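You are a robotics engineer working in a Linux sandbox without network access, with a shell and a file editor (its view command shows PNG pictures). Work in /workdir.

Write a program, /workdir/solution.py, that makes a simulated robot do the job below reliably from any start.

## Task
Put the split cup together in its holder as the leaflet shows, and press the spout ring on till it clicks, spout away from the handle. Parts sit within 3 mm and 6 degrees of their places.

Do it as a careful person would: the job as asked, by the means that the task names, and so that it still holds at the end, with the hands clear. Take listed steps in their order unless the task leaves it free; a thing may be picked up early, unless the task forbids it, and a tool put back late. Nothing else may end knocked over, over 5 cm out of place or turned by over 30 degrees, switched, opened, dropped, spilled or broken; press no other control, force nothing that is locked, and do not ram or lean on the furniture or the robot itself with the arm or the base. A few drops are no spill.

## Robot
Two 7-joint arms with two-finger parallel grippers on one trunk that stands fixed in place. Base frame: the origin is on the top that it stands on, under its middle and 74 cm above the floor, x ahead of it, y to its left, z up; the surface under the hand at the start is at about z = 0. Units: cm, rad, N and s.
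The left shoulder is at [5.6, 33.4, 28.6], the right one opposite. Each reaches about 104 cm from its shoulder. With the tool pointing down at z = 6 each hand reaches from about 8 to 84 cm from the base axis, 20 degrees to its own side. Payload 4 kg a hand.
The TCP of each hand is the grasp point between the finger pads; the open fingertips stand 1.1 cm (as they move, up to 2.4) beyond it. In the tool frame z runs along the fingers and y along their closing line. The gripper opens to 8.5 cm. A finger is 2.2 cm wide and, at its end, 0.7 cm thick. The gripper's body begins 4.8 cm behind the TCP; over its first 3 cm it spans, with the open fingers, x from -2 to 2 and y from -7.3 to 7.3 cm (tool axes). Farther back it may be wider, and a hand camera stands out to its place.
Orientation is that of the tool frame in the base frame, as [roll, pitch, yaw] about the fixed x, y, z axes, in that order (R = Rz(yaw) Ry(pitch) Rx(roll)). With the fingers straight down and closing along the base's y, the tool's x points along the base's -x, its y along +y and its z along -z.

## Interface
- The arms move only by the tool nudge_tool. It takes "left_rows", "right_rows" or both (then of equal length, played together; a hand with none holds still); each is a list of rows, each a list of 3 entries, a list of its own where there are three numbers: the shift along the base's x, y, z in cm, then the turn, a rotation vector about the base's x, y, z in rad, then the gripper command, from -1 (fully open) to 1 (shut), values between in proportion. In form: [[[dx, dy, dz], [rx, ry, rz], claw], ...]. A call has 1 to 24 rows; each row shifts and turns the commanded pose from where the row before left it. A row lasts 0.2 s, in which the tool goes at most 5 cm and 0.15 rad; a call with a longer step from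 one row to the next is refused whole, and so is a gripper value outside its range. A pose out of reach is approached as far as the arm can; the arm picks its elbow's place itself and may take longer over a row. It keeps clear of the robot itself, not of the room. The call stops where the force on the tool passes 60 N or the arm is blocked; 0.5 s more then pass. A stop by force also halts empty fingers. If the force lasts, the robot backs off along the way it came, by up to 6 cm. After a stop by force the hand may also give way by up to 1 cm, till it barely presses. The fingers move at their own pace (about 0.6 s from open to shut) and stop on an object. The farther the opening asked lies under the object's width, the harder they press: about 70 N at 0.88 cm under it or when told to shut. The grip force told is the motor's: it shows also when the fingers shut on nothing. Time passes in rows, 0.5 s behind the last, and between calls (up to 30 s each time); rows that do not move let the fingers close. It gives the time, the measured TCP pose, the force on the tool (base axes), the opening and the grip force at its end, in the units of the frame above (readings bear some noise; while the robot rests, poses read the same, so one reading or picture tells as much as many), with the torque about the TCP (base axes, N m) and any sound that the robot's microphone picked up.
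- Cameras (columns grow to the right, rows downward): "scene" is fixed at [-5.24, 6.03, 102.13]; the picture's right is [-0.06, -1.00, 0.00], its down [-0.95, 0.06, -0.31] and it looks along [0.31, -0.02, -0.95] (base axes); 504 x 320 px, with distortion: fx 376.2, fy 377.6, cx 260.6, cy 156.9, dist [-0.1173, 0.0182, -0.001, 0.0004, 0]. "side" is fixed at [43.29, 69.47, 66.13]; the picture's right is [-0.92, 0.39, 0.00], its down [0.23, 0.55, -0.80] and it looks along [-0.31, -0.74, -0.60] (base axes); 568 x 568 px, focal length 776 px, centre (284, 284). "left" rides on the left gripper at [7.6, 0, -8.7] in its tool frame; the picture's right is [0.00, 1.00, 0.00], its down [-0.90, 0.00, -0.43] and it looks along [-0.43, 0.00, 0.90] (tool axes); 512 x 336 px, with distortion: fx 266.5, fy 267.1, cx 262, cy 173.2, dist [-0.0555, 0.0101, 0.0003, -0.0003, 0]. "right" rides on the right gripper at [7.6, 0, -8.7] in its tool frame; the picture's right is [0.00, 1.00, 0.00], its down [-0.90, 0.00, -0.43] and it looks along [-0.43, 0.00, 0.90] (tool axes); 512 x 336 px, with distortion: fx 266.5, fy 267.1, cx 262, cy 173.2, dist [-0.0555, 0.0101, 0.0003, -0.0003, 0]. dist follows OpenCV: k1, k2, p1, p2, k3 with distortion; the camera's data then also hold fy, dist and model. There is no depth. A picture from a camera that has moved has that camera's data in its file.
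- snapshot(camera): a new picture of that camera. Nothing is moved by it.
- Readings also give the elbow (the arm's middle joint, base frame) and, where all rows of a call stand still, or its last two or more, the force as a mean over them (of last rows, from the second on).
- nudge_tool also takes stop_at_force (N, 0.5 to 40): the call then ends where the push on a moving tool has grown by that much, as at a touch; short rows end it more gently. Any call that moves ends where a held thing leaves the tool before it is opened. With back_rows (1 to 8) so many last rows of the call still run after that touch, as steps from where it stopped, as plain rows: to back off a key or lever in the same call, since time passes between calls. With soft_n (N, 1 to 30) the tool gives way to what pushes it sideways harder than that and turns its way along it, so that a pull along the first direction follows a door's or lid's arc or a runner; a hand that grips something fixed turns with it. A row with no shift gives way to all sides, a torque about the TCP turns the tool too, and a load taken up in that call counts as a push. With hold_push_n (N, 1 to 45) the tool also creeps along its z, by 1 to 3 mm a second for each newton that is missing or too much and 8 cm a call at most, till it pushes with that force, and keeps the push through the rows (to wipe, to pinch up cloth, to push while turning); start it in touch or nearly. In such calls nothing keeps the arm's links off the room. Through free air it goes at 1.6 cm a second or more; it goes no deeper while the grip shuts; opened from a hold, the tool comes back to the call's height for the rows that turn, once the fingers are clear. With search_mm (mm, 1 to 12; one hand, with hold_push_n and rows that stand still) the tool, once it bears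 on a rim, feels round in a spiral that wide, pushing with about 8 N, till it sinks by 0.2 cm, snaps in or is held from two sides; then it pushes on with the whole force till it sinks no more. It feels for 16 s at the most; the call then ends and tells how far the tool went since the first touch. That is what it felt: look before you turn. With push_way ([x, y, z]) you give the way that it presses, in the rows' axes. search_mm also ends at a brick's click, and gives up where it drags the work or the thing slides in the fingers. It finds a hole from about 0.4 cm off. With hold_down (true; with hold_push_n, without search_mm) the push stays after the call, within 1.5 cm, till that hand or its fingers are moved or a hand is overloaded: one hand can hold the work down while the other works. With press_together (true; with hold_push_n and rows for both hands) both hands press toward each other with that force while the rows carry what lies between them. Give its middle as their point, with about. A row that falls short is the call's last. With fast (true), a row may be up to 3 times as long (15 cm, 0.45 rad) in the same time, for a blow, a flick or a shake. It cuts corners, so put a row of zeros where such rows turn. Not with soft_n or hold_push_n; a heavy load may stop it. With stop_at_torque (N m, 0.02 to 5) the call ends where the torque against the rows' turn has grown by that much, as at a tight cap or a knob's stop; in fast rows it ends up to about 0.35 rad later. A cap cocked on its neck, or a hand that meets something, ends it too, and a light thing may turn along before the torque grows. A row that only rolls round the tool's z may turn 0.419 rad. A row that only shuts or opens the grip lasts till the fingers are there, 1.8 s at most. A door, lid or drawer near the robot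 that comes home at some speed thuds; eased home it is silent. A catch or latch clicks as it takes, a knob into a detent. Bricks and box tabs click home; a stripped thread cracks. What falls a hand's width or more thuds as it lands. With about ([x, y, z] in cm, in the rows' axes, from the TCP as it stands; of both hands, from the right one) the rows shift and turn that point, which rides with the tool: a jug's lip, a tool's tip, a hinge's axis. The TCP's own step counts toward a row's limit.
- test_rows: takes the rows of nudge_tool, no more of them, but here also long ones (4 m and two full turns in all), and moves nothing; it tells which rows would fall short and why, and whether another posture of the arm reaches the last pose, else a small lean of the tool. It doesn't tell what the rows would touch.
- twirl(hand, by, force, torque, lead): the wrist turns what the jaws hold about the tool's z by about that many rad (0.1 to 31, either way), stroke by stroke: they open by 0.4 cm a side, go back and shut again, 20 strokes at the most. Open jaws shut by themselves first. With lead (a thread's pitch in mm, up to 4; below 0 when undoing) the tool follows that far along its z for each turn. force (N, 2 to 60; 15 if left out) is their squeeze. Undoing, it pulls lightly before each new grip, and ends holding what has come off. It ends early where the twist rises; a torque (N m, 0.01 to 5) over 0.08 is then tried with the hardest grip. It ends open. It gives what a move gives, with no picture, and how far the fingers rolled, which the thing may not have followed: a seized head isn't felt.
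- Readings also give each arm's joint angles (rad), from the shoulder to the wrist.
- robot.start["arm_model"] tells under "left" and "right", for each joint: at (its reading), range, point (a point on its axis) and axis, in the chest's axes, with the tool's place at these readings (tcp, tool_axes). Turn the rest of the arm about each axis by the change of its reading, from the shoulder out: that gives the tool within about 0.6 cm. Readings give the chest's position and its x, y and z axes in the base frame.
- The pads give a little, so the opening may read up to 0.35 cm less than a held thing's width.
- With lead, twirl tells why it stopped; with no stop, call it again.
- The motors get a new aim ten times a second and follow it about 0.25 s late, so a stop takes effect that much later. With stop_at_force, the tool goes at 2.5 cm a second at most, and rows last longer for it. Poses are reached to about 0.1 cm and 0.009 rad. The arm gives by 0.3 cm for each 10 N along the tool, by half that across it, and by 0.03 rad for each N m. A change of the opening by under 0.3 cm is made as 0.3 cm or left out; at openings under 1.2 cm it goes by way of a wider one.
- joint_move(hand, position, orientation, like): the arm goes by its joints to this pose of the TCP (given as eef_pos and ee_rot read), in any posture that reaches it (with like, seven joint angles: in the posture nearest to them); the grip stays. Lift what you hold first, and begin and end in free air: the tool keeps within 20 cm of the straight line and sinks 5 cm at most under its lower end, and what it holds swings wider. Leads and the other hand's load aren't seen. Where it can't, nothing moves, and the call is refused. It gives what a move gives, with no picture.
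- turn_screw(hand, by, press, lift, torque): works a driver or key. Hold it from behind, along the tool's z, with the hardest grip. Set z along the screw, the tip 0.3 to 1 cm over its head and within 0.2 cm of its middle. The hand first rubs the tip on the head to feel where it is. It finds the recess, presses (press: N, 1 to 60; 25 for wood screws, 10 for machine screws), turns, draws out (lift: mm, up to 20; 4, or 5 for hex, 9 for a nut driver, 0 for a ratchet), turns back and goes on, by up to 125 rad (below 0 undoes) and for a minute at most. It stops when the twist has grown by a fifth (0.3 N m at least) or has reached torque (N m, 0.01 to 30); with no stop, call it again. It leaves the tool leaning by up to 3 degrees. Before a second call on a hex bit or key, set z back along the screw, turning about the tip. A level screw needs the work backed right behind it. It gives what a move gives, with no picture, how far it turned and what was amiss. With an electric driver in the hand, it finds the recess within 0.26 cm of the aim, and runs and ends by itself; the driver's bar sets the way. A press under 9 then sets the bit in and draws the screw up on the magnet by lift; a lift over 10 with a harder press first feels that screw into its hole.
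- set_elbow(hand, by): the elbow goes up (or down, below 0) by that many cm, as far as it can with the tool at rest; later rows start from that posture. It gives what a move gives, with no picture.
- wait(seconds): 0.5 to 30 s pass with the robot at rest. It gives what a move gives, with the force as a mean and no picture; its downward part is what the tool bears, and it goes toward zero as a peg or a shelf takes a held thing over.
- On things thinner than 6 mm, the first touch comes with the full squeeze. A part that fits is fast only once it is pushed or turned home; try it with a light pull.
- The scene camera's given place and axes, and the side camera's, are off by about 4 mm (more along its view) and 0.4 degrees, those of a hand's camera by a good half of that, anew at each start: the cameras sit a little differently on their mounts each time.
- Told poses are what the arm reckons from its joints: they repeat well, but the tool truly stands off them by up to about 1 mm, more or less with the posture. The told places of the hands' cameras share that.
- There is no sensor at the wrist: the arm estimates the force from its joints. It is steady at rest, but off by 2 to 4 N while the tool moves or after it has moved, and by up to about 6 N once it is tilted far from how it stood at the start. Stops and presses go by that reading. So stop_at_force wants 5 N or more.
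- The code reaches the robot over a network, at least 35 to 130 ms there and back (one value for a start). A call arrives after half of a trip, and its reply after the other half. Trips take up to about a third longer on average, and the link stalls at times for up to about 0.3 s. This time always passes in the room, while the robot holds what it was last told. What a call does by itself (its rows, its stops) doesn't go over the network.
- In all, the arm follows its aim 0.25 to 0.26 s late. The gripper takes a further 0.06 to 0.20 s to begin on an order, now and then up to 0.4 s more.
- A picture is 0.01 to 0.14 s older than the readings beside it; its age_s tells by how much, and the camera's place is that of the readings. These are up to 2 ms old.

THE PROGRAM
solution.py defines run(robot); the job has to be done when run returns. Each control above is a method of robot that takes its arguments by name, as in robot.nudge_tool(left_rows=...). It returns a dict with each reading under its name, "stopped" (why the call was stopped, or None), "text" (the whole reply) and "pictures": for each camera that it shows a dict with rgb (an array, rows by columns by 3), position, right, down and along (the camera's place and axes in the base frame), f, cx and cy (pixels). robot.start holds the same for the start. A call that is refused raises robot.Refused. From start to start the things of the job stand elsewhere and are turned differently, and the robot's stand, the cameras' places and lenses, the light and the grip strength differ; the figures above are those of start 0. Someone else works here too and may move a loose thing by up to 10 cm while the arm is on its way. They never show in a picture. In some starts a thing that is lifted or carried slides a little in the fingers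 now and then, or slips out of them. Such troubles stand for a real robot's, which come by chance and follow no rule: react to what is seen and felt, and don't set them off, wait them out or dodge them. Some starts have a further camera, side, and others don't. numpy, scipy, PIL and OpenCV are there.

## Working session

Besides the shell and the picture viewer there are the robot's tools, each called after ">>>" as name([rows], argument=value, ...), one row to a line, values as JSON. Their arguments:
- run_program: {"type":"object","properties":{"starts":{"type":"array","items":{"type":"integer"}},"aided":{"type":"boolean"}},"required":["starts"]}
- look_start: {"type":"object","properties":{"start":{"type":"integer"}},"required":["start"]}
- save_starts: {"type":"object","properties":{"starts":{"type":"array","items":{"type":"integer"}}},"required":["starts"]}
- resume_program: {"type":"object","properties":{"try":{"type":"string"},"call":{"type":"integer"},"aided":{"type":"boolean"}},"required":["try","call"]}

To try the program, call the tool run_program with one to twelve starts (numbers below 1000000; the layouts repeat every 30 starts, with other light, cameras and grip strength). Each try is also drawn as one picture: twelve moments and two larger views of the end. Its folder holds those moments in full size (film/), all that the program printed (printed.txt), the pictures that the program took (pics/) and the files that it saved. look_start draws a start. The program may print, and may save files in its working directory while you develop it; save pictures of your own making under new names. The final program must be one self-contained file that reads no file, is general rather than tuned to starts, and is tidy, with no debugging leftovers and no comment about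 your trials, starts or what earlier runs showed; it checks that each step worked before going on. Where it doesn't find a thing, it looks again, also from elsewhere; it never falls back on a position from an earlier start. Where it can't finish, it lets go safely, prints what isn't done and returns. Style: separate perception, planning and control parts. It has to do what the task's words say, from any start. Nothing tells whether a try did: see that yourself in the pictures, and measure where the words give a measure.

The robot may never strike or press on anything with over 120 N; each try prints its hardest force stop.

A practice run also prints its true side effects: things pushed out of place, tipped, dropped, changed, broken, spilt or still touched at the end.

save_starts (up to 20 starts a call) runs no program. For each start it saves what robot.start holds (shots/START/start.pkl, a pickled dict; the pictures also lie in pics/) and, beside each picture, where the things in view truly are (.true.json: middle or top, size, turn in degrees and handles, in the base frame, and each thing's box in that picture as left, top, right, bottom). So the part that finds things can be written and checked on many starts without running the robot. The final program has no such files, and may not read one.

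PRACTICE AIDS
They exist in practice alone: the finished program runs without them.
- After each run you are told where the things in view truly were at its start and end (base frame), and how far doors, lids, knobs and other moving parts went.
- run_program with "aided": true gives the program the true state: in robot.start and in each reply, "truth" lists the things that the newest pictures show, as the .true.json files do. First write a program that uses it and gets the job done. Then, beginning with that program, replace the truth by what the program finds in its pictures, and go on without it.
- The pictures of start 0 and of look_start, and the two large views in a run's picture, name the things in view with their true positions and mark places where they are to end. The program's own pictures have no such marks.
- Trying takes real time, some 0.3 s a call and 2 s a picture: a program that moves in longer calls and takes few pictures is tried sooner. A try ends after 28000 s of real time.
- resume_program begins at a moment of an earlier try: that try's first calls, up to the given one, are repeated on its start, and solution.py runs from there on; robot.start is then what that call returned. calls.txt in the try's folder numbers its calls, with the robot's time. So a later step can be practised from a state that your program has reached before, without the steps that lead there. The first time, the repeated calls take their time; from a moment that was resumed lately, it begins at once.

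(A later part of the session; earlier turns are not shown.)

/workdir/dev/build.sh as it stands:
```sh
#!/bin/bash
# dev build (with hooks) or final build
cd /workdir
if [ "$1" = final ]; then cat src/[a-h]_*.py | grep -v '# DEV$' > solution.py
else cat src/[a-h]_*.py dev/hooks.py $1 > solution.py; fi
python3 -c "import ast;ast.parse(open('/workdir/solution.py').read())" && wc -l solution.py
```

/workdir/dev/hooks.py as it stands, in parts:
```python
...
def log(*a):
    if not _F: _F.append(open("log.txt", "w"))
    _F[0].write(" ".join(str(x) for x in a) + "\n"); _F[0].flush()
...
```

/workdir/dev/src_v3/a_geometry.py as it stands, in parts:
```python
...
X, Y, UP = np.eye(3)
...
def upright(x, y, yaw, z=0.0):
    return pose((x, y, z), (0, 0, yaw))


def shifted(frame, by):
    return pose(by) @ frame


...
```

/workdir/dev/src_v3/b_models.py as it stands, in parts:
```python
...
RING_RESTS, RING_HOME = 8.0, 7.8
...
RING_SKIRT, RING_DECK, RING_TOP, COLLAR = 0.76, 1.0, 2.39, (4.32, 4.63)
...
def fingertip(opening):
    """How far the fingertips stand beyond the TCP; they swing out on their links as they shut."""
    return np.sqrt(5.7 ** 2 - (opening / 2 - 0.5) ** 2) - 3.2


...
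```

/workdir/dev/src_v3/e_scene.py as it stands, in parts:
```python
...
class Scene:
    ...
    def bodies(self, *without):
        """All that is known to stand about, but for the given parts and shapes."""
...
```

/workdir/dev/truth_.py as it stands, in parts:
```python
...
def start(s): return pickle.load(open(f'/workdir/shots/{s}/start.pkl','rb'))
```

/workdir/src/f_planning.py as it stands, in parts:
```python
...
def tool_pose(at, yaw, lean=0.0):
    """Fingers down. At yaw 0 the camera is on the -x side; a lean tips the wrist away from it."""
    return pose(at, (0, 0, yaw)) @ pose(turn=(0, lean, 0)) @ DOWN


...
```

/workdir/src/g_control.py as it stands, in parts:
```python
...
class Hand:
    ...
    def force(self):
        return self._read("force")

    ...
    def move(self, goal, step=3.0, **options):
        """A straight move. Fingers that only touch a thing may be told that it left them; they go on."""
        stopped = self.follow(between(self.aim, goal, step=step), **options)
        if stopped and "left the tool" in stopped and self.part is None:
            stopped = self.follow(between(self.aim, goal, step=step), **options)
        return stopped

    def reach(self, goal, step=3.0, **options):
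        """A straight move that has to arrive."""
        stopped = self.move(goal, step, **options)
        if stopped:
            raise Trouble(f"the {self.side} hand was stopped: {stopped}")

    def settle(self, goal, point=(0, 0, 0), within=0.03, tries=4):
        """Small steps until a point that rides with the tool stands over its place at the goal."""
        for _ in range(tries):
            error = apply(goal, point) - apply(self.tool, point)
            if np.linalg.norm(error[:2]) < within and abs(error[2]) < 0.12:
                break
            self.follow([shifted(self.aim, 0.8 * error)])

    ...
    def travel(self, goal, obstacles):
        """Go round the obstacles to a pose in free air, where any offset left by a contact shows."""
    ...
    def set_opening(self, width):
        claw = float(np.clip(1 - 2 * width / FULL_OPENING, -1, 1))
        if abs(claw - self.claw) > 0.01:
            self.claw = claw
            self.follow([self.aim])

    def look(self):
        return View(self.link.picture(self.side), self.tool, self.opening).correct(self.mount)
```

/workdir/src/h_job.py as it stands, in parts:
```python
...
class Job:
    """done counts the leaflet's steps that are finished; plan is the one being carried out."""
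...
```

View /workdir/runs/021_start73/film.png

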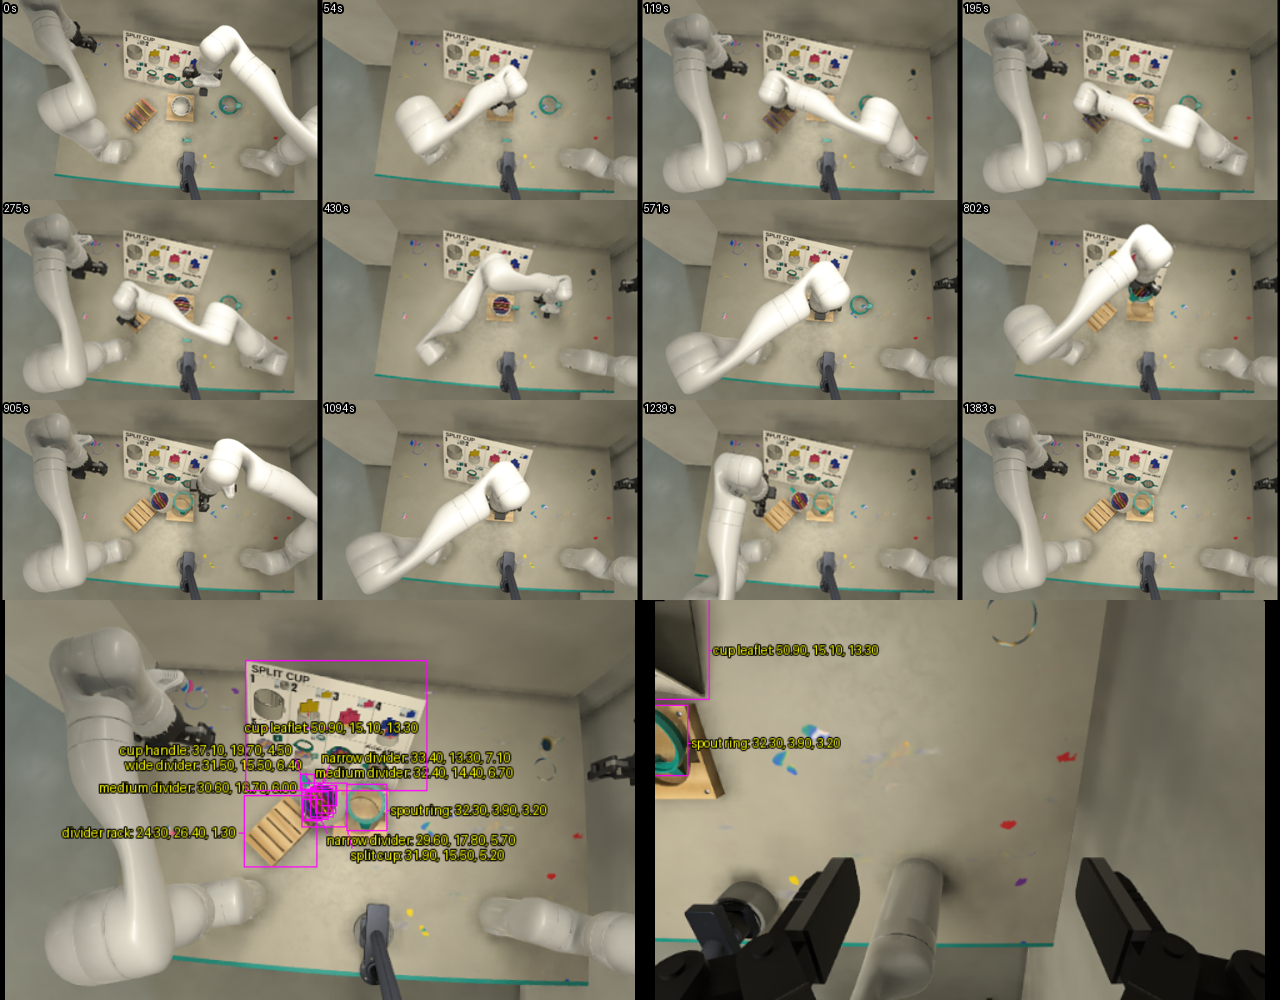

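```bash
cd /workdir; n=$(grep -n "#397 " runs/021_start73/log.txt | head -1 | cut -d: -f1); tail -n +$n runs/021_start73/log.txt | sed -E 's/ q\[[^]]*\] e\[[^]]*\]//' | grep -v snapshot | cut -c1-330 | head -75
```

```text
   #397 t682.1 right n24 d[-12.38  45.96   0.  ] g-1.00  -> [22.55, 3.89, 38.0] [-3.138, -0.003, 3.021] F[0.6, -0.1, -1.0] T[-0.05, 0.02, -0.09] w8.53 
   #398 t683.9 right n6 d[ -0.52   1.91 -16.02] g-1.00  -> [22.0, 5.77, 21.95] [-3.138, -0.003, 3.142] F[-0.2, 0.5, -0.3] T[-0.05, -0.15, -0.08] w8.53 
LOOKS 3 of 3
SPOUT 2.79 at 0.0 here 2.79
ATGOAL 0.72 [-0.03 -0.08 -0.01 -0.2   0.12  0.05]
FOUND spout ring 0.72 [  30.12    5.12    8.09    0.18    0.32 -179.98] askew
   #401 t690.5 right n24 d[ 10.33 -16.45  16.  ] g-1.00  -> [32.46, -10.72, 38.0] [-3.136, 0.0, 0.623] F[-0.3, 0.5, 0.5] T[-0.13, -0.07, -0.08] w8.53 
   #402 t692.1 right n5 d[ 2.58 -4.11  0.  ] g-1.00  -> [35.0, -14.8, 38.0] [-3.135, 0.002, 0.003] F[-1.6, 1.0, -0.2] T[-0.05, -0.23, -0.12] w8.53 
   #403 t695.5 right JOINTMOVE -> [34.94, -41.98, 37.96] [3.14, -0.002, 0.0] []
   #404 t696.4 left n1 d[0. 0. 0.] g-0.95  -> [35.0, 41.99, 38.0] [-3.141, -0.004, 0.0] F[2.2, -2.6, -0.3] T[0.49, 0.38, 0.07] w8.53 
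   #407 t701.1 left n19 d[ -4.93 -36.88 -22.33] g-0.95  -> [30.04, 5.04, 15.67] [3.138, 0.007, -1.569] F[-0.3, 0.6, 0.7] T[-0.06, 0.02, 0.02] w8.53 
   #408 t703.0 left n4 d[ 0.   0.  -3.2] g-0.95 {'stop_at_force': 12} -> [30.08, 5.09, 12.45] [3.14, 0.005, -1.567] F[-0.5, 0.2, 1.9] T[0.12, -0.07, 0.04] w8.53 
   #409 t706.5 left n16 d[ 0.   0.  -1.6] g-0.95 {'stop_at_force': 6} -> [30.09, 5.01, 11.44] [3.14, 0.005, -1.567] F[-0.1, 1.2, 3.5] T[0.02, 0.16, 0.04] w8.24 ["stopped in row 15 (left hand): the force on the tool changed by as much as was asked; the commanded pose now lies on the row's line, as far along as the tool got"]
   #410 t707.8 left n3 d[ 0.    0.   -0.35] g-0.95  -> [30.12, 5.02, 11.4] [3.14, 0.003, -1.569] F[-0.7, 1.0, 9.6] T[0.02, 0.24, 0.03] w8.32 
   #411 t709.5 left n3 d[ 0.    0.   -0.35] g-0.95  -> [30.14, 5.01, 11.4] [-3.141, 0.002, -1.569] F[-1.5, 2.7, 18.5] T[0.04, 0.38, 0.04] w8.29 
   #412 t711.3 left n3 d[ 0.    0.   -0.35] g-0.95  -> [30.3, 4.91, 11.35] [-3.14, -0.001, -1.567] F[-0.2, 2.8, 23.2] T[0.01, 0.1, 0.01] w8.21 
   #413 t713.2 left n3 d[ 0.    0.   -0.35] g-0.95  -> [30.47, 4.93, 10.87] [-3.124, 0.0, -1.567] F[3.9, 1.3, 21.0] T[0.29, -0.42, 0.19] w8.64 
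   #414 t714.9 left n3 d[ 0.    0.   -0.35] g-0.95  -> [30.56, 4.88, 10.82] [-3.131, -0.005, -1.566] F[0.7, 0.1, 3.3] T[0.29, 0.35, 0.09] w8.32 ['stopped in row 3 (left hand): the held thing left the tool; the commanded pose is now the measured one']
   #415 t717.8 left n9 d[-0.47  0.13 -1.13] g-0.95  -> [30.63, 4.79, 10.66] [3.14, -0.002, -1.565] F[8.9, 1.3, 16.9] T[0.37, 0.44, 0.12] w8.15 
   #416 t719.0 left n3 d[ 0.    0.   -0.35] g-0.95  -> [30.74, 4.82, 10.48] [3.133, -0.004, -1.564] F[6.7, 2.8, 28.0] T[0.29, 0.65, 0.04] w8.53 
   #417 t720.3 left n3 d[ 0.    0.   -0.35] g-0.95  -> [30.73, 4.82, 10.47] [3.134, -0.003, -1.566] F[5.0, 6.8, 38.3] T[0.25, 0.67, 0.03] w8.53 
   #418 t721.5 left n3 d[ 0.    0.   -0.35] g-0.95  -> [30.73, 4.82, 10.46] [3.134, -0.003, -1.566] F[4.1, 8.3, 45.3] T[0.27, 0.71, 0.01] w8.53 
   #419 t723.2 left n3 d[ 0.    0.   -0.35] g-0.95  -> [30.72, 4.82, 10.46] [3.136, -0.004, -1.566] F[3.6, 9.2, 54.8] T[0.19, 0.95, 0.04] w8.55 
   #420 t724.6 left n3 d[ 0.    0.   -0.35] g-0.95  -> [30.75, 4.86, 10.61] [3.132, -0.002, -1.565] F[2.0, 1.1, 5.2] T[0.26, 0.42, -0.02] w8.32 ['stopped in row 3 (left hand): the force on the tool passed its limit at 63 N (the readings are from after the stop); the commanded pose is now the measured one']
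   #421 t726.8 left n8 d[-0.7   0.28  7.06] g-0.95  -> [29.96, 5.11, 17.52] [-3.14, -0.004, -1.566] F[0.5, -0.3, -3.7] T[0.16, 0.1, -0.03] w8.24 
TROUBLE the ring did not click
   #422 t730.1 left n13 d[ 0.  0. 10.] g-0.95  -> [29.99, 5.17, 27.55] [3.141, -0.004, -1.567] F[-0.1, -1.2, -6.0] T[0.32, -0.01, 0.01] w8.24 
   #424 t734.1 left n16 d[ 4.95  9.56 10.33] g-0.95  -> [34.91, 14.8, 37.86] [-3.138, 0.0, 0.006] F[-0.8, -1.4, -2.6] T[0.34, -0.08, 0.1] w8.24 
   #425 t737.5 left JOINTMOVE -> [34.94, 42.04, 38.0] [-3.134, -0.002, 0.002] ['stops so far: 1, the hardest at 63 N']
   #427 t741.0 right n14 d[-8.94  9.98  0.04] g-1.00  -> [25.95, -31.91, 38.03] [-3.138, -0.003, -1.566] F[0.0, -0.1, -0.7] T[0.04, -0.09, -0.14] w8.53 
   #430 t744.5 right n13 d[12. 24.  0.] g-1.00  -> [37.93, -7.88, 38.01] [3.138, -0.199, 0.007] F[-0.4, 0.2, -2.6] T[0.04, -0.28, -0.14] w8.53 
   #433 t745.8 right n2 d[-3.  -6.7  0. ] g-1.00  -> [34.99, -14.63, 38.0] [-3.138, -0.004, 0.007] F[0.7, 1.6, -0.8] T[-0.16, 0.02, -0.11] w8.53 
   #434 t749.4 right JOINTMOVE -> [34.98, -42.02, 38.01] [3.14, 0.003, 0.0] ['stops so far: 1, the hardest at 63 N']
   #435 t750.7 left n1 d[0. 0. 0.] g-1.00  -> [35.05, 41.97, 37.92] [3.141, -0.002, 0.0] F[1.2, -1.5, -1.0] T[0.39, 0.25, 0.11] w8.53 
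   #437 t754.1 left n13 d[ -8.94 -14.04   0.  ] g-1.00  -> [25.99, 27.99, 37.92] [3.135, -0.002, 1.575] F[2.3, 1.0, -2.5] T[0.07, 0.43, 0.13] w8.53 
   #440 t757.6 left n13 d[ -2. -20.   0.] g-1.00  -> [24.07, 7.96, 37.87] [3.138, -0.002, -0.01] F[2.2, 0.6, -1.5] T[0.05, 0.34, 0.17] w8.53 
LOOKS 4 of 4
TRACES spout ring [[19.7, 5.0, 2.0], [31.9, -21.4, 2.0]]
   #444 t764.9 left n24 d[-11.77  -2.92   0.  ] g-1.00  -> [12.28, 5.04, 37.96] [3.137, 0.004, -3.014] F[1.2, 0.3, -2.7] T[0.01, 0.07, 0.1] w8.53 
   #445 t766.5 left n5 d[ -0.49  -0.12 -16.  ] g-1.00  -> [11.79, 4.9, 21.96] [3.136, 0.005, 3.14] F[0.1, -0.4, -1.4] T[0.07, -0.02, -0.09] w8.53 
   #448 t770.9 left n17 d[12.04 -6.91  0.  ] g-1.00  -> [23.91, -2.06, 21.95] [3.136, 0.003, -1.047] F[-0.7, -0.3, -3.3] T[0.15, -0.02, 0.09] w8.53 
   #451 t775.2 left n17 d[-0.12 13.88  0.  ] g-1.00  -> [23.78, 11.93, 21.96] [3.135, -0.002, 1.067] F[0.3, -1.1, -1.7] T[0.31, 0.06, 0.07] w8.55 
LOOKS 3 of 3
FALLEN spout ring [-123, -171, -134, -158, -139, -216, -234, -137]
SPOUT 0.95 at 174.0 here 0.17
FOUND spout ring 0.04 [ 26.93   2.03   6.11 -38.26  75.66  -8.8 ] askew
   #454 t793.5 left n24 d[  0.2  -24.27   0.  ] g-1.00  -> [23.96, -12.31, 21.94] [3.136, 0.002, -1.993] F[0.5, 0.5, -1.0] T[0.01, 0.11, -0.01] w8.55 
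   #455 t796.0 left n9 d[ 0.07 -9.1   0.  ] g-1.00  -> [24.02, -21.47, 21.86] [3.133, 0.004, 3.137] F[0.8, 0.3, -1.1] T[0.04, 0.13, 0.09] w8.55 
   #458 t801.6 left n24 d[ 8.85 28.91 16.  ] g-1.00  -> [32.9, 7.62, 37.91] [3.133, 0.0, -0.625] F[1.2, -0.8, -2.5] T[0.31, 0.15, 0.08] w8.55 
   #459 t803.3 left n5 d[2.21 7.23 0.  ] g-1.00  -> [35.03, 14.89, 37.88] [3.133, 0.003, 0.003] F[1.3, -1.3, -0.8] T[0.37, 0.14, 0.05] w8.55 
   #460 t806.6 left JOINTMOVE -> [34.96, 42.0, 37.95] [3.14, -0.005, -0.002] ['stops so far: 1, the hardest at 63 N']
   #462 t810.3 right n14 d[  0.99  13.67 -16.01] g-1.00  -> [36.0, -28.29, 22.0] [3.138, -0.005, -1.043] F[1.1, 0.3, 0.5] T[0.0, 0.09, -0.14] w8.53 
   #465 t814.6 right n17 d[-0.12 13.88  0.  ] g-1.00  -> [35.84, -14.34, 21.99] [-3.138, -0.005, 1.068] F[-0.5, 0.2, -0.1] T[0.04, -0.08, -0.13] w8.53 
LOOKS 3 of 3
FALLEN spout ring [-342, -350, -374, -413, -408, -392, -326, -347]
SPOUT 0.62 at -143.0 here 0.12
FOUND spout ring 0.02 [  25.09  -23.51   11.57 -101.08  -90.19   98.47] askew
   #468 t829.3 right n13 d[-0.86 -0.23 16.  ] g-1.00  -> [34.95, -14.61, 38.0] [-3.138, -0.005, -0.001] F[-0.2, -0.2, -0.8] T[0.08, -0.02, -0.11] w8.53 
   #469 t833.0 right JOINTMOVE -> [35.03, -42.01, 38.04] [3.14, 0.002, -0.004] ['stops so far: 1, the hardest at 63 N']
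   #471 t836.8 left n15 d[ -0.83 -43.86 -15.95] g-1.00  -> [34.14, -1.95, 21.96] [-3.138, 0.007, -1.037] F[1.0, -1.2, -1.7] T[0.3, 0.18, 0.01] w8.55 
   #474 t841.1 left n17 d[-0.12 13.88  0.  ] g-1.00  -> [33.93, 12.08, 22.02] [3.14, 0.007, 1.054] F[0.9, -1.1, -1.9] T[0.3, 0.22, 0.04] w8.55 
   #477 t844.6 left n13 d[ 0.99  2.68 16.  ] g-1.00  -> [34.88, 14.75, 38.03] [-3.136, 0.005, 0.002] F[-0.4, -1.1, 0.4] T[0.2, -0.15, 0.1] w8.53 ['heard: thud, thud']
   #478 t847.9 left JOINTMOVE -> [35.02, 42.02, 37.99] [3.141, 0.003, 0.004] ['stops so far: 1, the hardest at 63 N']
   #480 t853.5 right n24 d[-12.42  45.17   0.  ] g-1.00  -> [22.5, 3.14, 38.0] [-3.14, -0.002, 3.021] F[0.1, 0.0, -0.7] T[0.04, -0.07, -0.04] w8.53 
   #481 t855.3 right n6 d[ -0.52   1.88 -16.04] g-1.00  -> [21.99, 5.02, 21.89] [-3.141, -0.003, -3.14] F[0.0, 0.1, -0.5] T[0.01, 0.02, -0.03] w8.53 
LOOKS 3 of 3
SPOUT 0.85 at -174.0 here -0.16
ATGOAL 0.01 [   0.07   -0.04   -0.06   -0.01    0.   -174.06]
FALLEN spout ring [-4, -10, -119, -55, -142, -25, -19, -105]
SPOUT 0.84 at 102.0 here 0.0
FOUND spout ring 0.01 [30.01  5.08  8.04 -0.   -0.    5.91] askew
SCENE [('yellow divider', array([30.09,  5.04, -0.03])), ('pink divider', array([31.59,  5.04, -0.03])), ('pink divider', array([28.59,  5.04, -0.03])), ('blue divider', array([27.09,  5.05, -0.03])), ('blue divider', array([33.09,  5.04, -0.03])), ('handle', array([ 30.08,  -2.26, 179.97])), ('spout ring', None)]
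   #484 t873.4 right n24 d[ 10.33 -15.8   16.  ] g-1.00  -> [32.45, -10.86, 37.92] [-3.14, -0.002, 0.632] F[-0.3, 1.2, 0.7] T[-0.13, -0.18, -0.03] w8.53 
   #485 t875.0 right n5 d[ 2.58 -3.95  0.  ] g-1.00  -> [34.99, -14.78, 37.93] [-3.138, -0.002, 0.004] F[0.7, 1.7, -1.9] T[-0.2, 0.04, -0.1] w8.53 
   #486 t878.4 right JOINTMOVE -> [35.01, -42.01, 37.98] [3.14, -0.002, -0.002] ['stops so far: 1, the hardest at 63 N']
```

```bash
cd /workdir; n=$(grep -n "ENTRY spout" runs/021_start83/log.txt | head -1 | cut -d: -f1); tail -n +$n runs/021_start83/log.txt | sed -E 's/ q\[[^]]*\] e\[[^]]*\]//' | grep -vE "snapshot|JOINTM| n[12][0-9] d.*w8.5" | cut -c1-300 | head -90
```

```text
ENTRY spout ring (0, 0) 7.96 in
DOWN [  0.05   0.05   8.    -0.51  -0.42 179.82]
   #307 t506.5 right n1 d[0. 0. 0.] g0.66  -> [25.41, 0.62, 11.6] [3.124, 0.197, -0.012] F[-1.2, 1.7, 1.7] T[-0.28, 0.01, 0.17] w1.41 
   #308 t507.9 right n4 d[1.21 0.11 5.88] g0.66  -> [26.65, 0.71, 17.54] [3.124, 0.197, -0.012] F[0.2, 1.3, -0.7] T[-0.45, 0.18, -0.09] w1.41 
   #310 t511.1 right n11 d[  8.36 -15.31  20.54] g0.66  -> [34.92, -14.6, 38.05] [3.141, -0.003, 0.009] F[-0.8, -0.7, -0.2] T[-0.1, 0.07, 0.17] w1.41 
   #314 t522.0 left n6 d[ -0.72  -1.45 -16.05] g-1.00  -> [16.97, 5.71, 21.97] [-3.14, -0.002, -3.14] F[0.2, 0.9, 1.4] T[-0.07, -0.02, -0.03] w8.51 
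LOOKS 3 of 3
SPOUT 2.79 at 0.0 here 2.79
ATGOAL 0.8 [-0.16 -0.09 -0.01  0.01  0.07  0.04]
FOUND spout ring 0.8 [ 25.19   5.07   8.03  -0.11   0.02 179.81] askew
   #322 t533.2 left n1 d[0. 0. 0.] g-0.95  -> [28.93, 12.7, 21.98] [-3.138, 0.0, 1.047] F[-0.1, -0.7, 0.1] T[0.07, -0.19, -0.05] w8.51 
   #326 t540.9 left n4 d[ 0.   0.  -3.2] g-0.95 {'stop_at_force': 12} -> [25.17, 4.94, 12.42] [-3.136, 0.0, -1.571] F[0.8, 0.3, 0.9] T[-0.09, 0.07, 0.04] w8.51 
   #327 t541.8 left n1 d[-0.06  0.07 -0.01] g-0.95  -> [25.13, 5.02, 12.41] [-3.136, 0.0, -1.571] F[0.4, 0.1, 0.5] T[-0.05, 0.02, 0.08] w8.51 
   #328 t545.2 left n16 d[ 0.   0.  -1.6] g-0.95 {'stop_at_force': 6} -> [25.16, 4.97, 11.63] [-3.13, -0.003, -1.569] F[1.0, -0.1, 3.4] T[-0.03, -0.05, -0.06] w7.88 ["stopped in row 14 (left hand): the force on the tool changed by as much as was asked; the commanded pose now lies on the row's line, 
   #329 t547.0 left n3 d[ 0.    0.   -0.35] g-0.95  -> [25.15, 4.98, 11.37] [-3.138, -0.005, -1.571] F[0.8, 1.7, 11.3] T[-0.07, 0.13, -0.05] w8.47 
   #330 t548.6 left n3 d[ 0.    0.   -0.35] g-0.95  -> [25.43, 4.88, 11.28] [-3.112, -0.007, -1.566] F[0.8, 0.1, 2.7] T[0.07, -0.18, -0.05] w8.15 ['stopped in row 3 (left hand): the held thing left the tool; the commanded pose is now the measured one']
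   #331 t550.1 left n4 d[-0.27  0.09 -0.35] g-0.95  -> [25.44, 4.87, 11.23] [-3.119, -0.005, -1.564] F[4.2, 2.4, 8.9] T[-0.04, -0.44, -0.02] w8.21 
   #332 t551.4 left n3 d[ 0.    0.   -0.35] g-0.95  -> [25.53, 4.87, 11.11] [-3.113, -0.007, -1.564] F[5.7, 3.1, 16.3] T[-0.12, -0.38, -0.03] w8.32 
   #333 t553.3 left n3 d[ 0.    0.   -0.35] g-0.95  -> [25.49, 4.75, 11.24] [-3.122, -0.012, -1.567] F[-0.2, 1.6, 10.5] T[-0.34, 0.15, 0.02] w7.39 ['stopped in row 3 (left hand): the held thing left the tool; the commanded pose is now the measured one']
   #334 t556.2 left n8 d[-0.33  0.22 -1.01] g-0.95  -> [25.51, 4.77, 10.75] [-3.135, -0.011, -1.563] F[3.0, 2.7, 26.1] T[-0.1, 0.41, 0.0] w8.36 
   #335 t557.4 left n3 d[ 0.    0.   -0.35] g-0.95  -> [25.63, 4.79, 10.59] [-3.136, -0.01, -1.562] F[4.6, 3.1, 27.8] T[-0.14, 0.36, -0.12] w8.57 
   #336 t558.7 left n3 d[ 0.    0.   -0.35] g-0.95  -> [25.62, 4.78, 10.58] [-3.135, -0.011, -1.562] F[5.3, 6.0, 37.5] T[-0.12, 0.41, -0.15] w8.61 
   #337 t559.9 left n3 d[ 0.    0.   -0.35] g-0.95  -> [25.62, 4.78, 10.57] [-3.135, -0.011, -1.562] F[4.5, 7.2, 44.9] T[-0.05, 0.45, -0.14] w8.61 
   #338 t561.2 left n3 d[ 0.    0.   -0.35] g-0.95  -> [25.63, 4.77, 10.56] [-3.136, -0.01, -1.562] F[4.0, 9.2, 54.6] T[0.0, 0.59, -0.15] w8.61 
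   #339 t562.4 left n3 d[ 0.    0.   -0.35] g-0.95  -> [25.7, 4.75, 10.72] [3.14, -0.01, -1.564] F[1.6, 1.8, 7.0] T[-0.09, 0.14, -0.16] w8.32 ['stopped in row 3 (left hand): the force on the tool passed its limit at 60 N (the readings are from after the stop); the commanded pose is now the measured 
   #340 t564.4 left n7 d[-0.61  0.28  6.89] g-0.95  -> [24.98, 5.01, 17.44] [-3.135, -0.004, -1.571] F[1.5, 0.0, -3.0] T[-0.09, 0.06, -0.15] w8.21 
TROUBLE the ring did not click
   #341 t567.8 left n13 d[ 0.  0. 10.] g-0.95  -> [24.96, 5.09, 27.41] [-3.135, -0.004, -1.571] F[1.1, 0.4, -1.5] T[-0.11, -0.01, -0.06] w8.15 
   #343 t571.8 left n16 d[ 9.91  9.67 10.39] g-0.95  -> [34.93, 14.68, 37.8] [-3.14, 0.0, -0.005] F[-0.4, -0.4, -0.7] T[0.0, -0.28, 0.01] w8.15 
   #345 t576.6 right n1 d[0. 0. 0.] g-1.00  -> [35.01, -41.96, 37.96] [3.14, 0.004, 0.003] F[0.1, 2.3, -0.8] T[-0.47, 0.31, 0.15] w8.51 
   #353 t585.1 right n2 d[-3.  -6.7  0. ] g-1.00  -> [34.97, -14.57, 38.04] [-3.14, 0.0, 0.004] F[-0.8, 1.4, 0.3] T[-0.43, 0.03, 0.04] w8.51 
   #355 t590.3 left n1 d[0. 0. 0.] g-1.00  -> [35.02, 41.98, 38.0] [3.138, -0.002, -0.002] F[1.2, 0.1, 0.2] T[0.0, 0.02, -0.14] w8.51 
LOOKS 4 of 4
TRACES spout ring [[25.2, 3.8, 2.0], [25.8, 13.1, 2.0]]
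   #365 t606.4 left n6 d[ -0.27  -0.17 -16.01] g-1.00  -> [17.3, 3.67, 22.0] [3.136, 0.002, -3.136] F[1.1, 0.5, 1.2] T[-0.09, 0.11, -0.01] w8.51 
LOOKS 3 of 3
SPOUT 4.99 at 0.0 here 4.99
ATGOAL 0.45 [-0.71 -0.08  0.27  0.03 -0.14 -3.53]
FALLEN spout ring [442, 326, 336, 324, -74, -54, -46, -140]
SPOUT 4.89 at 0.0 here 4.89
FOUND spout ring 0.77 [  25.88    5.09    8.35  -14.73   -0.45 -179.36] askew
SCENE [('yellow divider', array([25.03,  4.99, -0.23])), ('pink divider', array([23.53,  4.99, -0.23])), ('pink divider', array([26.53,  4.98, -0.23])), ('blue divider', array([22.03,  5.  , -0.23])), ('blue divider', array([28.03,  4.97, -0.23])), ('handle', array([ 25.  ,  -2.31, 179.77])), ('spou
PLAN right 1.18 spout ring [  25.88    5.09    8.35  -14.73   -0.45 -179.36] grip 0.4 2.2 0.0 tilt 0.04 0.2 to [25.   5.8  9.2]
   #378 t640.6 right n1 d[0. 0. 0.] g0.48  -> [35.04, -42.03, 38.03] [3.138, 0.002, 0.0] F[-0.9, 1.9, -0.8] T[-0.38, -0.09, -0.06] w2.17 
   #380 t646.4 right n24 d[-8.89 41.02  0.  ] g0.48  -> [26.13, -0.94, 38.0] [-3.133, 0.031, 3.017] F[1.4, -0.8, -0.3] T[-0.09, 0.46, 0.03] w2.17 
   #381 t648.1 right n5 d[ -0.37   1.71 -15.86] g0.48  -> [25.7, 0.73, 22.12] [-3.133, 0.037, -3.14] F[-0.2, 0.6, 0.5] T[-0.23, 0.15, 0.1] w2.17 
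SPOUT 0.87 at -1.0 here 0.85
FOLLOW spout ring [0.86] [  25.84    5.05    8.32  -15.8    -0.34 -178.97] was [  25.88    5.09    8.35  -14.73   -0.45 -179.36]
   #383 t651.8 right n7 d[ 0.31 -0.07 -6.53] g0.48 {'stop_at_force': 12} -> [26.0, 0.72, 15.6] [-3.131, 0.028, -3.131] F[-1.7, -0.9, -1.0] T[-0.06, -0.09, -0.13] w2.17 
SPOUT 0.87 at -1.0 here 0.8
FOLLOW spout ring [0.81] [  25.84    5.06    8.33  -15.82   -0.41 -179.18] was [  25.84    5.05    8.32  -15.8    -0.34 -178.97]
   #385 t654.3 right n4 d[ 0.07 -0.01 -3.49] g0.48 {'stop_at_force': 12} -> [26.08, 0.72, 12.1] [-3.133, 0.028, -3.131] F[-0.3, -1.0, -0.3] T[-0.16, 0.1, 0.03] w2.17 
   #386 t655.1 right n1 d[ 0.06 -0.1   0.04] g0.48  -> [26.21, 0.61, 12.26] [-3.133, 0.028, -3.133] F[-1.5, -2.0, 0.0] T[0.07, -0.09, 0.03] w2.17 
   #387 t656.4 right n1 d[0. 0. 0.] g1.00  -> [26.16, 0.62, 12.21] [-3.131, 0.023, -3.136] F[-1.8, -1.6, 0.4] T[0.02, 0.13, 0.13] w0.44 
GRIP [-0.01  0.02 -0.06  0.36  0.05 -0.17] 0.44 [-1.8 -1.6  0.4]
   #388 t659.7 right n13 d[ 0.  0. 10.] g1.00  -> [26.2, 0.59, 22.23] [-3.131, 0.023, -3.138] F[0.5, -0.6, -1.0] T[-0.09, 0.26, 0.02] w0.44 
   #390 t661.3 right n4 d[-1.57  0.01 -5.78] g1.00  -> [24.59, 0.56, 16.39] [-3.136, 0.199, 3.142] F[0.1, -1.9, 1.1] T[0.0, 0.23, 0.08] w0.44 
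AIM [  0.03  -0.01  12.63  -0.1   -1.48 178.35] x [ 0.058  0.028  0.065 -0.     0.     0.001 -0.041 -0.051 -0.132 -0.015 -0.001  0.035] [0.94 0.2  0.7 ] [101  18  88] 0 -0.25
   #392 t664.9 right n2 d[ 0.05  0.11 -2.97] g1.00  -> [24.59, 0.71, 13.44] [-3.116, 0.201, -3.107] F[0.4, -1.5, 0.3] T[0.01, 0.17, 0.04] w0.44 
AIM [  -0.07    0.06    9.62    0.32   -0.45 -179.57] x [ 0.075  0.017  0.025  0.     0.    -0.001 -0.056 -0.033  0.027  0.001  0.    -0.004] [0.99 0.   0.72] [96  0 86] 0 -0.25
   #394 t668.4 right n2 d[-0.05  0.01 -0.73] g1.00 {'stop_at_force': 8} -> [24.55, 0.68, 12.75] [-3.119, 0.199, -3.114] F[-0.3, -1.3, 0.8] T[0.06, 0.04, 0.11] w0.44 
AIM [  -0.09    0.07    8.93    0.23   -0.21 -179.85] x [ 0.053 -0.003  0.022  0.     0.    -0.     0.016  0.004  0.003 -0.    -0.001 -0.002] [0.99 0.   0.74] [94  0 89] 0 -0.25
   #396 t671.6 right n1 d[ 0.07 -0.05 -0.07] g1.00  -> [24.65, 0.75, 12.61] [-3.117, 0.199, -3.114] F[-0.6, 0.5, -1.2] T[-0.25, 0.09, 0.05] w0.44 
   #397 t672.5 right n1 d[-0.01 -0.11  0.05] g1.00  -> [24.69, 0.59, 12.7] [-3.117, 0.199, -3.114] F[0.7, 1.0, -1.2] T[-0.39, 0.21, 0.04] w0.44 
   #398 t673.4 right n1 d[-0.04  0.02 -0.02] g1.00  -> [24.68, 0.58, 12.68] [-3.117, 0.199, -3.114] F[0.8, 1.1, -1.4] T[-0.41, 0.25, 0.05] w0.44 
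   #399 t674.2 right n1 d[-0.03  0.03 -0.  ] g1.00  -> [24.58, 0.56, 12.67] [-3.117, 0.199, -3.114] F[1.1, 0.9, -0.9] T[-0.32, 0.3, 0.09] w0.44 
OFF [  -0.05   -0.06    8.85    0.24   -0.38 -179.87]
   #400 t677.1 right n9 d[ 0.  0. -1.] g1.00 {'stop_at_force': 8} -> [24.58, 0.64, 11.86] [-3.117, 0.199, -3.114] F[-0.8, -1.7, 1.6] T[0.02, -0.01, -0.08] w0.44 ["stopped in row 9 (right hand): the force on the tool changed by as much as was asked; the commanded pose now lies on the row's line, as f
ENTRY spout ring (0, 0) 8.01 in
DOWN [  -0.05    0.02    8.04    0.24   -0.38 -179.87]
   #401 t678.1 right n1 d[0. 0. 0.] g0.66  -> [24.59, 0.64, 11.86] [-3.117, 0.199, -3.114] F[-0.8, -1.7, 0.8] T[0.04, -0.04, -0.08] w1.41 
   #402 t679.6 right n4 d[-1.19  0.11  5.88] g0.66  -> [23.41, 0.76, 17.71] [-3.117, 0.199, -3.114] F[0.0, -0.9, -1.8] T[0.11, -0.1, 0.0] w1.41 
   #404 t685.3 right n24 d[  8.36 -11.13  20.26] g0.66  -> [31.66, -10.46, 38.03] [-3.136, 0.056, 0.881] F[-0.7, 0.3, 0.2] T[-0.26, 0.16, -0.02] w1.41 
   #405 t687.3 right n7 d[ 3.25 -4.33  0.  ] g0.66  -> [34.91, -14.81, 38.03] [-3.138, -0.002, -0.004] F[-0.6, 0.7, -0.3] T[-0.26, 0.02, -0.04] w1.41 
   #409 t698.3 left n6 d[ -0.72  -1.45 -16.05] g-1.00  -> [16.96, 5.71, 21.97] [3.14, 0.0, 3.142] F[0.1, 0.7, 1.1] T[-0.1, 0.0, -0.19] w8.51 
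LOOKS 3 of 3
SPOUT 2.8 at 0.0 here 2.8
ATGOAL 0.8 [-0.01 -0.09 -0.01  0.06  0.04 -0.67]
FOUND spout ring 0.8 [ 25.05   5.08   8.03  -0.07   0.09 179.1 ] askew
   #417 t709.1 left n1 d[0. 0. 0.] g-0.95  -> [28.9, 12.71, 21.95] [-3.136, -0.002, 1.058] F[0.7, -1.0, 0.6] T[0.12, 0.1, -0.11] w8.51 
   #421 t716.6 left n4 d[ 0.   0.  -3.2] g-0.95 {'stop_at_force': 12} -> [25.14, 4.97, 12.38] [3.14, 0.0, -1.576] F[0.0, 0.2, 2.1] T[-0.06, -0.14, -0.06] w8.51 
   #422 t717.5 left n1 d[-0.04  0.05  0.02] g-0.95  -> [25.14, 4.96, 12.41] [3.14, 0.0, -1.576] F[0.0, 0.3, 2.0] T[-0.08, -0.15, -0.06] w8.51 
   #423 t718.3 left n1 d[-0.04  0.06  0.  ] g-0.95  -> [25.07, 5.06, 12.38] [3.14, 0.0, -1.576] F[-0.4, -0.3, 1.6] T[0.04, -0.21, -0.05] w8.51 
   #424 t721.8 left n16 d[ 0.   0.  -1.6] g-0.95 {'stop_at_force': 6} -> [25.09, 5.02, 11.5] [3.141, -0.002, -1.576] F[0.0, -0.2, 4.5] T[-0.07, -0.01, -0.08] w8.25 ["stopped in row 14 (left hand): the force on the tool changed by as much as was asked; the commanded pose now lies on the row's line, a
   #425 t723.0 left n3 d[ 0.    0.   -0.35] g-0.95  -> [25.12, 5.02, 11.46] [3.14, -0.004, -1.578] F[-0.7, 0.0, 10.6] T[-0.05, 0.06, -0.09] w8.32 
   #426 t725.6 left n3 d[ 0.    0.   -0.35] g-0.95  -> [25.46, 4.97, 11.2] [-3.119, -0.003, -1.574] F[1.3, 1.1, 2.1] T[-0.19, -0.13, -0.13] w8.21 ['heard: snap', 'stopped in row 3 (left hand): the held thing left the tool; the commanded pose is now the measured one']
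   #427 t727.1 left n4 d[-0.37  0.05 -0.4 ] g-0.95  -> [25.37, 4.99, 11.2] [-3.124, -0.007, -1.572] F[6.1, 3.2, 11.3] T[0.03, -0.46, -0.39] w8.28 
   #428 t729.3 left n7 d[0.   0.01 6.81] g-0.95  -> [25.09, 5.03, 17.6] [3.14, -0.003, -1.574] F[-0.1, 1.0, -1.3] T[-0.13, -0.09, -0.1] w8.15 
PLACED spout ring 0.77
   #430 t732.8 left n13 d[ 0.  0. 10.] g-0.95  -> [25.05, 5.06, 27.56] [3.14, -0.003, -1.574] F[0.3, 0.6, -1.9] T[-0.19, -0.02, -0.15] w8.15 
```

```bash
cd /workdir; cat > dev/press.py <<'EOF'
import re,sys,glob
for f in sorted(glob.glob(f'/workdir/runs/{sys.argv[1]}*/log.txt')):
    run=f.split('/')[-2]; seq=[]
    for l in open(f):
        m=re.search(r'#(\d+) t\S+ (left|right) n\d+ d\[([^\]]*)\] g-0.95 .*-> \[([^\]]*)\] \[([^\]]*)\] F\[([^\]]*)\].* w([\d.]+)',l)
        if m:
            p=[float(x) for x in m[4].split(',')]; F=[float(x) for x in m[6].split(',')]
            if p[2]<12.7: seq.append((int(m[1]),m[2],p,float(m[5].split(',')[2]),F,float(m[7]),'snap' in l,'left the' in l))
    if not seq: continue
    k=max(i for i,s in enumerate(seq[:4]) if s[2][2]>12.1) if seq[0][2][2]>12.1 else 0
    p0=seq[k][2]
    print(run,'#%d'%seq[k][0],seq[0][1][0],'%.1f'%seq[0][3],' | '.join('%+.2f,%+.2f,%.2f F%.0f w%.1f%s%s'%(s[2][0]-p0[0],s[2][1]-p0[1],s[2][2],s[4][2],s[5],' SNAP'*s[6],' L'*s[7]) for s in seq[k+1:k+7]))
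EOF
python3 dev/press.py 0 | cut -c1-260; ls dev/e*.py; head -30 dev/e5.py
```

```text
012_start7 #536 l -1.6 +0.00,-0.02,11.53 F0 w8.3 | +0.02,-0.05,11.47 F5 w8.4 | +0.10,-0.10,11.33 F18 w8.6 | +0.13,-0.07,11.20 F21 w8.6 SNAP
013_start30 #257 l -1.6 +0.03,-0.05,11.47 F2 w8.3 | +0.01,-0.05,11.42 F8 w8.4 | +0.03,-0.08,11.49 F19 w8.2 | +0.10,-0.06,11.31 F25 w8.4 SNAP
013_start31 #291 l -1.6 -0.02,-0.01,11.52 F1 w8.3 | +0.03,-0.03,11.45 F7 w8.4 | +0.06,-0.05,11.46 F17 w8.3 | +0.07,-0.06,11.33 F22 w8.3 SNAP | +0.01,-0.01,12.59 F-1 w8.3 L
013_start32 #302 l -1.6 +0.04,-0.04,11.57 F4 w8.1 | +0.03,-0.04,11.52 F12 w8.2 | +0.07,-0.06,11.43 F20 w8.3 | -0.44,-0.05,11.07 F4 w8.2 SNAP L
013_start35 #250 l -1.6 +0.00,+0.00,11.43 F3 w8.3 | +0.03,-0.02,11.40 F9 w8.4 | +0.10,-0.05,11.44 F17 w8.3 | +0.30,-0.15,11.21 F19 w8.3 SNAP
013_start36 #276 l -1.6 +0.06,+0.01,11.50 F1 w8.3 | +0.08,-0.01,11.44 F8 w8.4 | +0.11,-0.02,11.51 F17 w8.2 | +0.17,-0.12,11.18 F15 w8.6 SNAP | +0.02,+0.03,12.13 F-0 w8.3 L
013_start38 #280 l -1.6 -0.02,-0.06,11.53 F1 w8.4 | -0.02,-0.06,11.49 F7 w8.4 | +0.00,-0.08,11.53 F16 w8.2 | -0.02,-0.11,11.48 F0 w8.2 SNAP L
013_start39 #241 l -1.6 -0.03,-0.07,11.50 F2 w8.3 | -0.02,-0.07,11.46 F7 w8.4 | +0.00,-0.10,11.51 F17 w8.2 | +0.03,-0.10,11.57 F28 w7.7 SNAP
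013_start42 #292 l -1.6 -0.01,-0.02,11.52 F2 w8.3 | +0.02,-0.03,11.49 F8 w8.3 | +0.03,-0.03,11.49 F18 w8.3 | +0.07,-0.10,11.42 F8 w8.1 SNAP L
013_start43 #279 l -1.6 -0.01,-0.04,11.52 F2 w8.3 | -0.02,-0.01,11.48 F8 w8.4 | +0.00,-0.06,11.49 F17 w8.3 | -0.05,-0.18,11.45 F26 w8.2 | +0.00,-0.17,11.39 F34 w8.3 | -0.04,-0.16,11.49 F44 w7.7 SNAP
015_start54 #331 l -1.6 -0.03,-0.02,11.52 F1 w8.4 | -0.01,-0.02,11.48 F7 w8.4 | +0.10,-0.06,11.51 F15 w8.2 | +0.12,-0.06,11.47 F21 w8.3 | +0.24,-0.18,11.44 F4 w8.1 SNAP L | +0.19,-0.17,11.32 F25 w8.3
015_start55 #361 l -1.6 +0.04,-0.01,11.49 F3 w8.3 | +0.04,-0.01,11.46 F8 w8.4 | +0.06,-0.03,11.48 F19 w8.3 | +0.06,-0.04,11.44 F26 w8.3 | -0.48,-0.14,11.05 F6 w8.3 SNAP L | -0.55,-0.11,10.92 F27 w8.4
016_start57 #495 l -1.6 +0.07,-0.12,11.58 F7 w8.1 | +0.02,-0.13,11.53 F12 w8.2 | +0.06,-0.12,11.47 F19 w8.3 | +0.25,-0.18,11.61 F9 w7.4 SNAP L | +0.54,-0.22,10.93 F18 w8.5
017_start59 #137 l -0.0 +0.02,+0.02,7.57 F-1 w8.3 | -5.81,-36.00,12.33 F-3 w8.5 | -5.81,-35.90,12.31 F-2 w8.5 | -5.71,-35.94,12.34 F-2 w8.5 | -5.66,-36.02,11.56 F-0 w8.2 | -5.65,-36.05,11.51 F6 w8.2
017_start61 #645 l -1.6 +0.04,-0.07,11.57 F4 w8.2 | +0.06,-0.07,11.53 F11 w8.2 | +0.09,-0.06,11.50 F18 w8.3 | +0.58,-0.20,11.25 F3 w8.2 L | +0.58,-0.22,11.13 F14 w8.3 | +0.46,-0.26,11.22 F25 w7.7
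021_start62 #314 l -1.6 -0.01,+0.00,11.53 F5 w8.2 | -0.04,-0.02,11.48 F14 w8.2 | -0.01,-0.02,11.22 F13 w8.6 SNAP
021_start64 #288 l -1.6 +0.01,-0.08,11.55 F2 w8.2 | +0.03,-0.08,11.52 F8 w8.3 | -0.02,-0.14,11.34 F16 w8.3 SNAP
021_start71 #281 l -1.6 -0.06,-0.12,11.58 F4 w8.1 | -0.03,-0.13,11.53 F13 w8.2 | -0.02,-0.14,11.49 F21 w8.3 | +0.04,-0.18,11.27 F4 w8.6 SNAP L | -0.51,-0.18,10.99 F18 w8.4
021_start72 #318 l -1.6 +0.06,-0.10,11.63 F5 w8.1 | +0.10,-0.11,11.58 F10 w8.2 | +0.09,-0.11,11.52 F17 w8.3 | +0.54,-0.14,11.10 F2 w8.4 SNAP L | +0.50,-0.11,11.21 F12 w8.2
021_start73 #408 l -1.6 +0.01,-0.08,11.44 F4 w8.2 | +0.04,-0.07,11.40 F10 w8.3 | +0.06,-0.08,11.40 F18 w8.3 | +0.22,-0.18,11.35 F23 w8.2 | +0.39,-0.16,10.87 F21 w8.6 | +0.48,-0.21,10.82 F3 w8.3 L
021_start74 #314 l -1.6 +0.10,+0.00,11.48 F4 w8.4 | +0.05,-0.04,11.57 F12 w8.0 | +0.05,-0.04,11.52 F18 w8.1 | +0.08,+0.00,11.34 F22 w8.3 SNAP
021_start77 #267 l -1.6 +0.07,-0.09,11.56 F3 w8.1 | +0.05,-0.11,11.52 F10 w8.2 | +0.09,-0.12,11.47 F16 w8.3 | +0.04,-0.12,11.32 F22 w8.3 SNAP
021_start78 #288 l -1.6 +0.04,-0.08,11.56 F7 w8.0 | +0.03,-0.13,11.49 F13 w8.1 | +0.03,-0.10,11.35 F18 w8.2 SNAP
021_start83 #327 l -1.6 +0.03,-0.05,11.63 F3 w7.9 | +0.02,-0.04,11.37 F11 w8.5 | +0.30,-0.14,11.28 F3 w8.2 L | +0.31,-0.15,11.23 F9 w8.2 | +0.40,-0.15,11.11 F16 w8.3 | +0.36,-0.27,11.24 F10 w7.4 L
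021_start86 #287 l -1.6 +0.04,+0.00,11.57 F4 w8.1 | +0.03,+0.00,11.52 F12 w8.2 | +0.00,-0.07,11.17 F14 w8.7 SNAP
021_start88 #273 l -1.6 +0.02,-0.08,11.61 F2 w8.2 | +0.04,-0.07,11.53 F10 w8.2 | +0.05,-0.07,11.48 F17 w8.3 | +0.07,-0.10,11.36 F22 w8.3 SNAP
021_start89 #274 l -1.6 +0.06,-0.12,11.57 F1 w8.2 | +0.04,-0.13,11.53 F7 w8.2 | +0.09,-0.16,11.46 F13 w8.3 | +0.24,-0.17,11.30 F17 w8.4 SNAP | -0.07,-0.05,12.62 F-2 w8.4 L
dev/e1.py
dev/e10.py
dev/e2.py
dev/e3.py
dev/e4.py
dev/e5.py
dev/e6.py
dev/e7.py
dev/e8.py
dev/e9.py
dev/ed.py
dev/elb.py

def run(robot):
    link=Link(robot); L=Hand(link,'left'); R=Hand(link,'right')
    for h in (L,R): h.move(shifted(h.tool,UP*max(0,38-h.tool[2,3])))
    def go(h,t):
        try: h.travel(t,[]); return True
        except Trouble as e: print('TROUBLE',e)
    for h,t in ((R,tool_pose((26,-32,38),np.pi/2)),(L,tool_pose((26,28,38),-np.pi/2)),(L,tool_pose((24,8,38),np.pi))):
        if go(h,t): h.look()
    go(L,tool_pose((32,42,38),np.pi))
    if go(R,tool_pose((38,-8,38),np.pi,0.2)): R.look()
    go(R,tool_pose((32,-42,38),np.pi))
    link.call('snapshot',camera='scene')
```

```bash
cd /workdir; sed -n 398,406p runs/021_start73/calls.txt | cut -c1-160; grep -n "CAL " runs/021_start73/log.txt runs/021_start83/log.txt runs/013_start43/log.txt; sed -n 270,280p runs/013_start43/calls.txt | cut -c1-160; grep -E "#27[0-9] " runs/013_start43/log.txt | cut -c1-150
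cat > dev/e11.py <<'EOF'
def run(robot):
    job = Job(robot); sc = job.scene
    T = robot.start['truth']; T = T['things'] if isinstance(T, dict) else T
    print([(t['name'], t['centre']) for t in T])
    sc.cup = upright(30.06, 5.02, 0)
    hand = job.hands['left']
    hand.set_opening(0)
    tool = sc.cup @ tool_pose((0, -4.48, RING_RESTS + RING_TOP + fingertip(0)), np.pi / 2)
    hand.travel(shifted(tool, 4 * UP), sc.bodies())
    hand.reach(shifted(tool, 0.8 * UP), 1.0, stop_at_force=12)
    hand.settle(shifted(tool, 0.8 * UP), within=0.06, tries=2)
    hand.move(shifted(hand.aim, -1.6 * UP), 0.1, stop_at_force=6)
    for _ in range(7):
        if job.link.snapped or hand.move(shifted(hand.aim, -0.3 * UP), 0.15) or hand.force[2] > 48: break
    hand.reach(shifted(tool, 6 * UP), 1.0)
    hand.set_opening(8.5); hand.look()
    print('snapped', job.link.snapped)
EOF
dev/build.sh dev/e11.py
```

```text
398 683.9 s nudge_tool
399 684.0 s snapshot
400 685.1 s test_rows
401 690.5 s nudge_tool
402 692.1 s nudge_tool
403 695.5 s joint_move
404 696.4 s nudge_tool
405 696.5 s test_rows
406 696.7 s test_rows
runs/021_start73/log.txt:28:CAL left [30.05  5.14  0.1  -0.    0.    0.22] [-0.13  0.09 -0.41  0.26  0.06  0.05]
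runs/021_start73/log.txt:41:CAL right [30.09  5.04  0.1  -0.    0.   -0.03] [-0.01  0.04 -0.08  0.25  0.06  0.03]
runs/021_start83/log.txt:29:CAL left [25.09  5.03  0.04 -0.   -0.   -0.14] [-0.04  0.01 -0.33  0.09  0.07  0.04]
runs/021_start83/log.txt:42:CAL right [25.03  4.99  0.04 -0.   -0.   -0.23] [-0.06  0.1   0.46  0.14  0.04  0.01]
runs/013_start43/log.txt:23:CAL left [29.92  5.02  0.06 -0.    0.    0.08] [ 0.01  0.01 -0.15  0.08 -0.07 -0.03]
runs/013_start43/log.txt:31:CAL right [29.99  4.96  0.06 -0.    0.   -0.08] [ 0.01  0.06 -0.02  0.17  0.21  0.1 ]
270 421.9 s nudge_tool
271 423.3 s nudge_tool
272 424.7 s nudge_tool
273 424.8 s snapshot
274 426.3 s nudge_tool
275 426.4 s test_rows
276 426.6 s test_rows
277 430.0 s nudge_tool
278 431.9 s nudge_tool
279 432.6 s nudge_tool
280 436.1 s nudge_tool
   #270 t421.9 left n9 d[ 0.  0. -1.] g1.00 {'stop_at_force': 8} -> [30.17, 0.62, 11.54] [-3.135, -0.005, 0.029] F[-0.8, 1.4, 6.0] T[-0.04, 0.1, 0.06]
   #271 t423.3 left n1 d[0. 0. 0.] g0.66  -> [30.15, 0.63, 11.55] [-3.136, -0.005, 0.03] F[-0.6, 0.9, 1.1] T[-0.09, 0.02, 0.04] w1.47 j7 -1.382 
   #272 t424.7 left n4 d[-0.05 -0.05  6.  ] g0.66  -> [30.2, 0.58, 17.41] [-3.136, -0.007, 0.03] F[-0.1, 0.7, 0.8] T[0.02, 0.02, 0.04] w1.47 j7 -1.299
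   #273 snapshot {'camera': 'left'} pic 56
   #274 t426.3 left n1 d[0. 0. 0.] g-0.95  -> [30.19, 0.58, 17.34] [-3.136, -0.006, 0.03] F[-0.2, 0.8, 0.8] T[0.02, 0.02, 0.04] w8.29 j7 -1.299 
   #277 t430.0 left n14 d[-0.38  4.56 -1.69] g-0.95  -> [29.77, 5.1, 15.61] [3.138, -0.002, -1.567] F[-0.1, 1.1, 1.2] T[-0.13, 0.01, 0.17] w8.29 j7 0.
   #278 t431.9 left n4 d[ 0.   0.  -3.2] g-0.95 {'stop_at_force': 12} -> [29.73, 5.16, 12.42] [3.14, -0.002, -1.565] F[0.6, 0.8, 1.1] T[-0.23, 0.14, 0
   #279 t432.6 left n1 d[ 0.15 -0.11  0.  ] g-0.95  -> [29.97, 5.04, 12.45] [3.14, -0.002, -1.565] F[0.3, 1.4, 0.4] T[-0.32, 0.09, 0.07] w8.29 j7 -0.0
2063 solution.py
```

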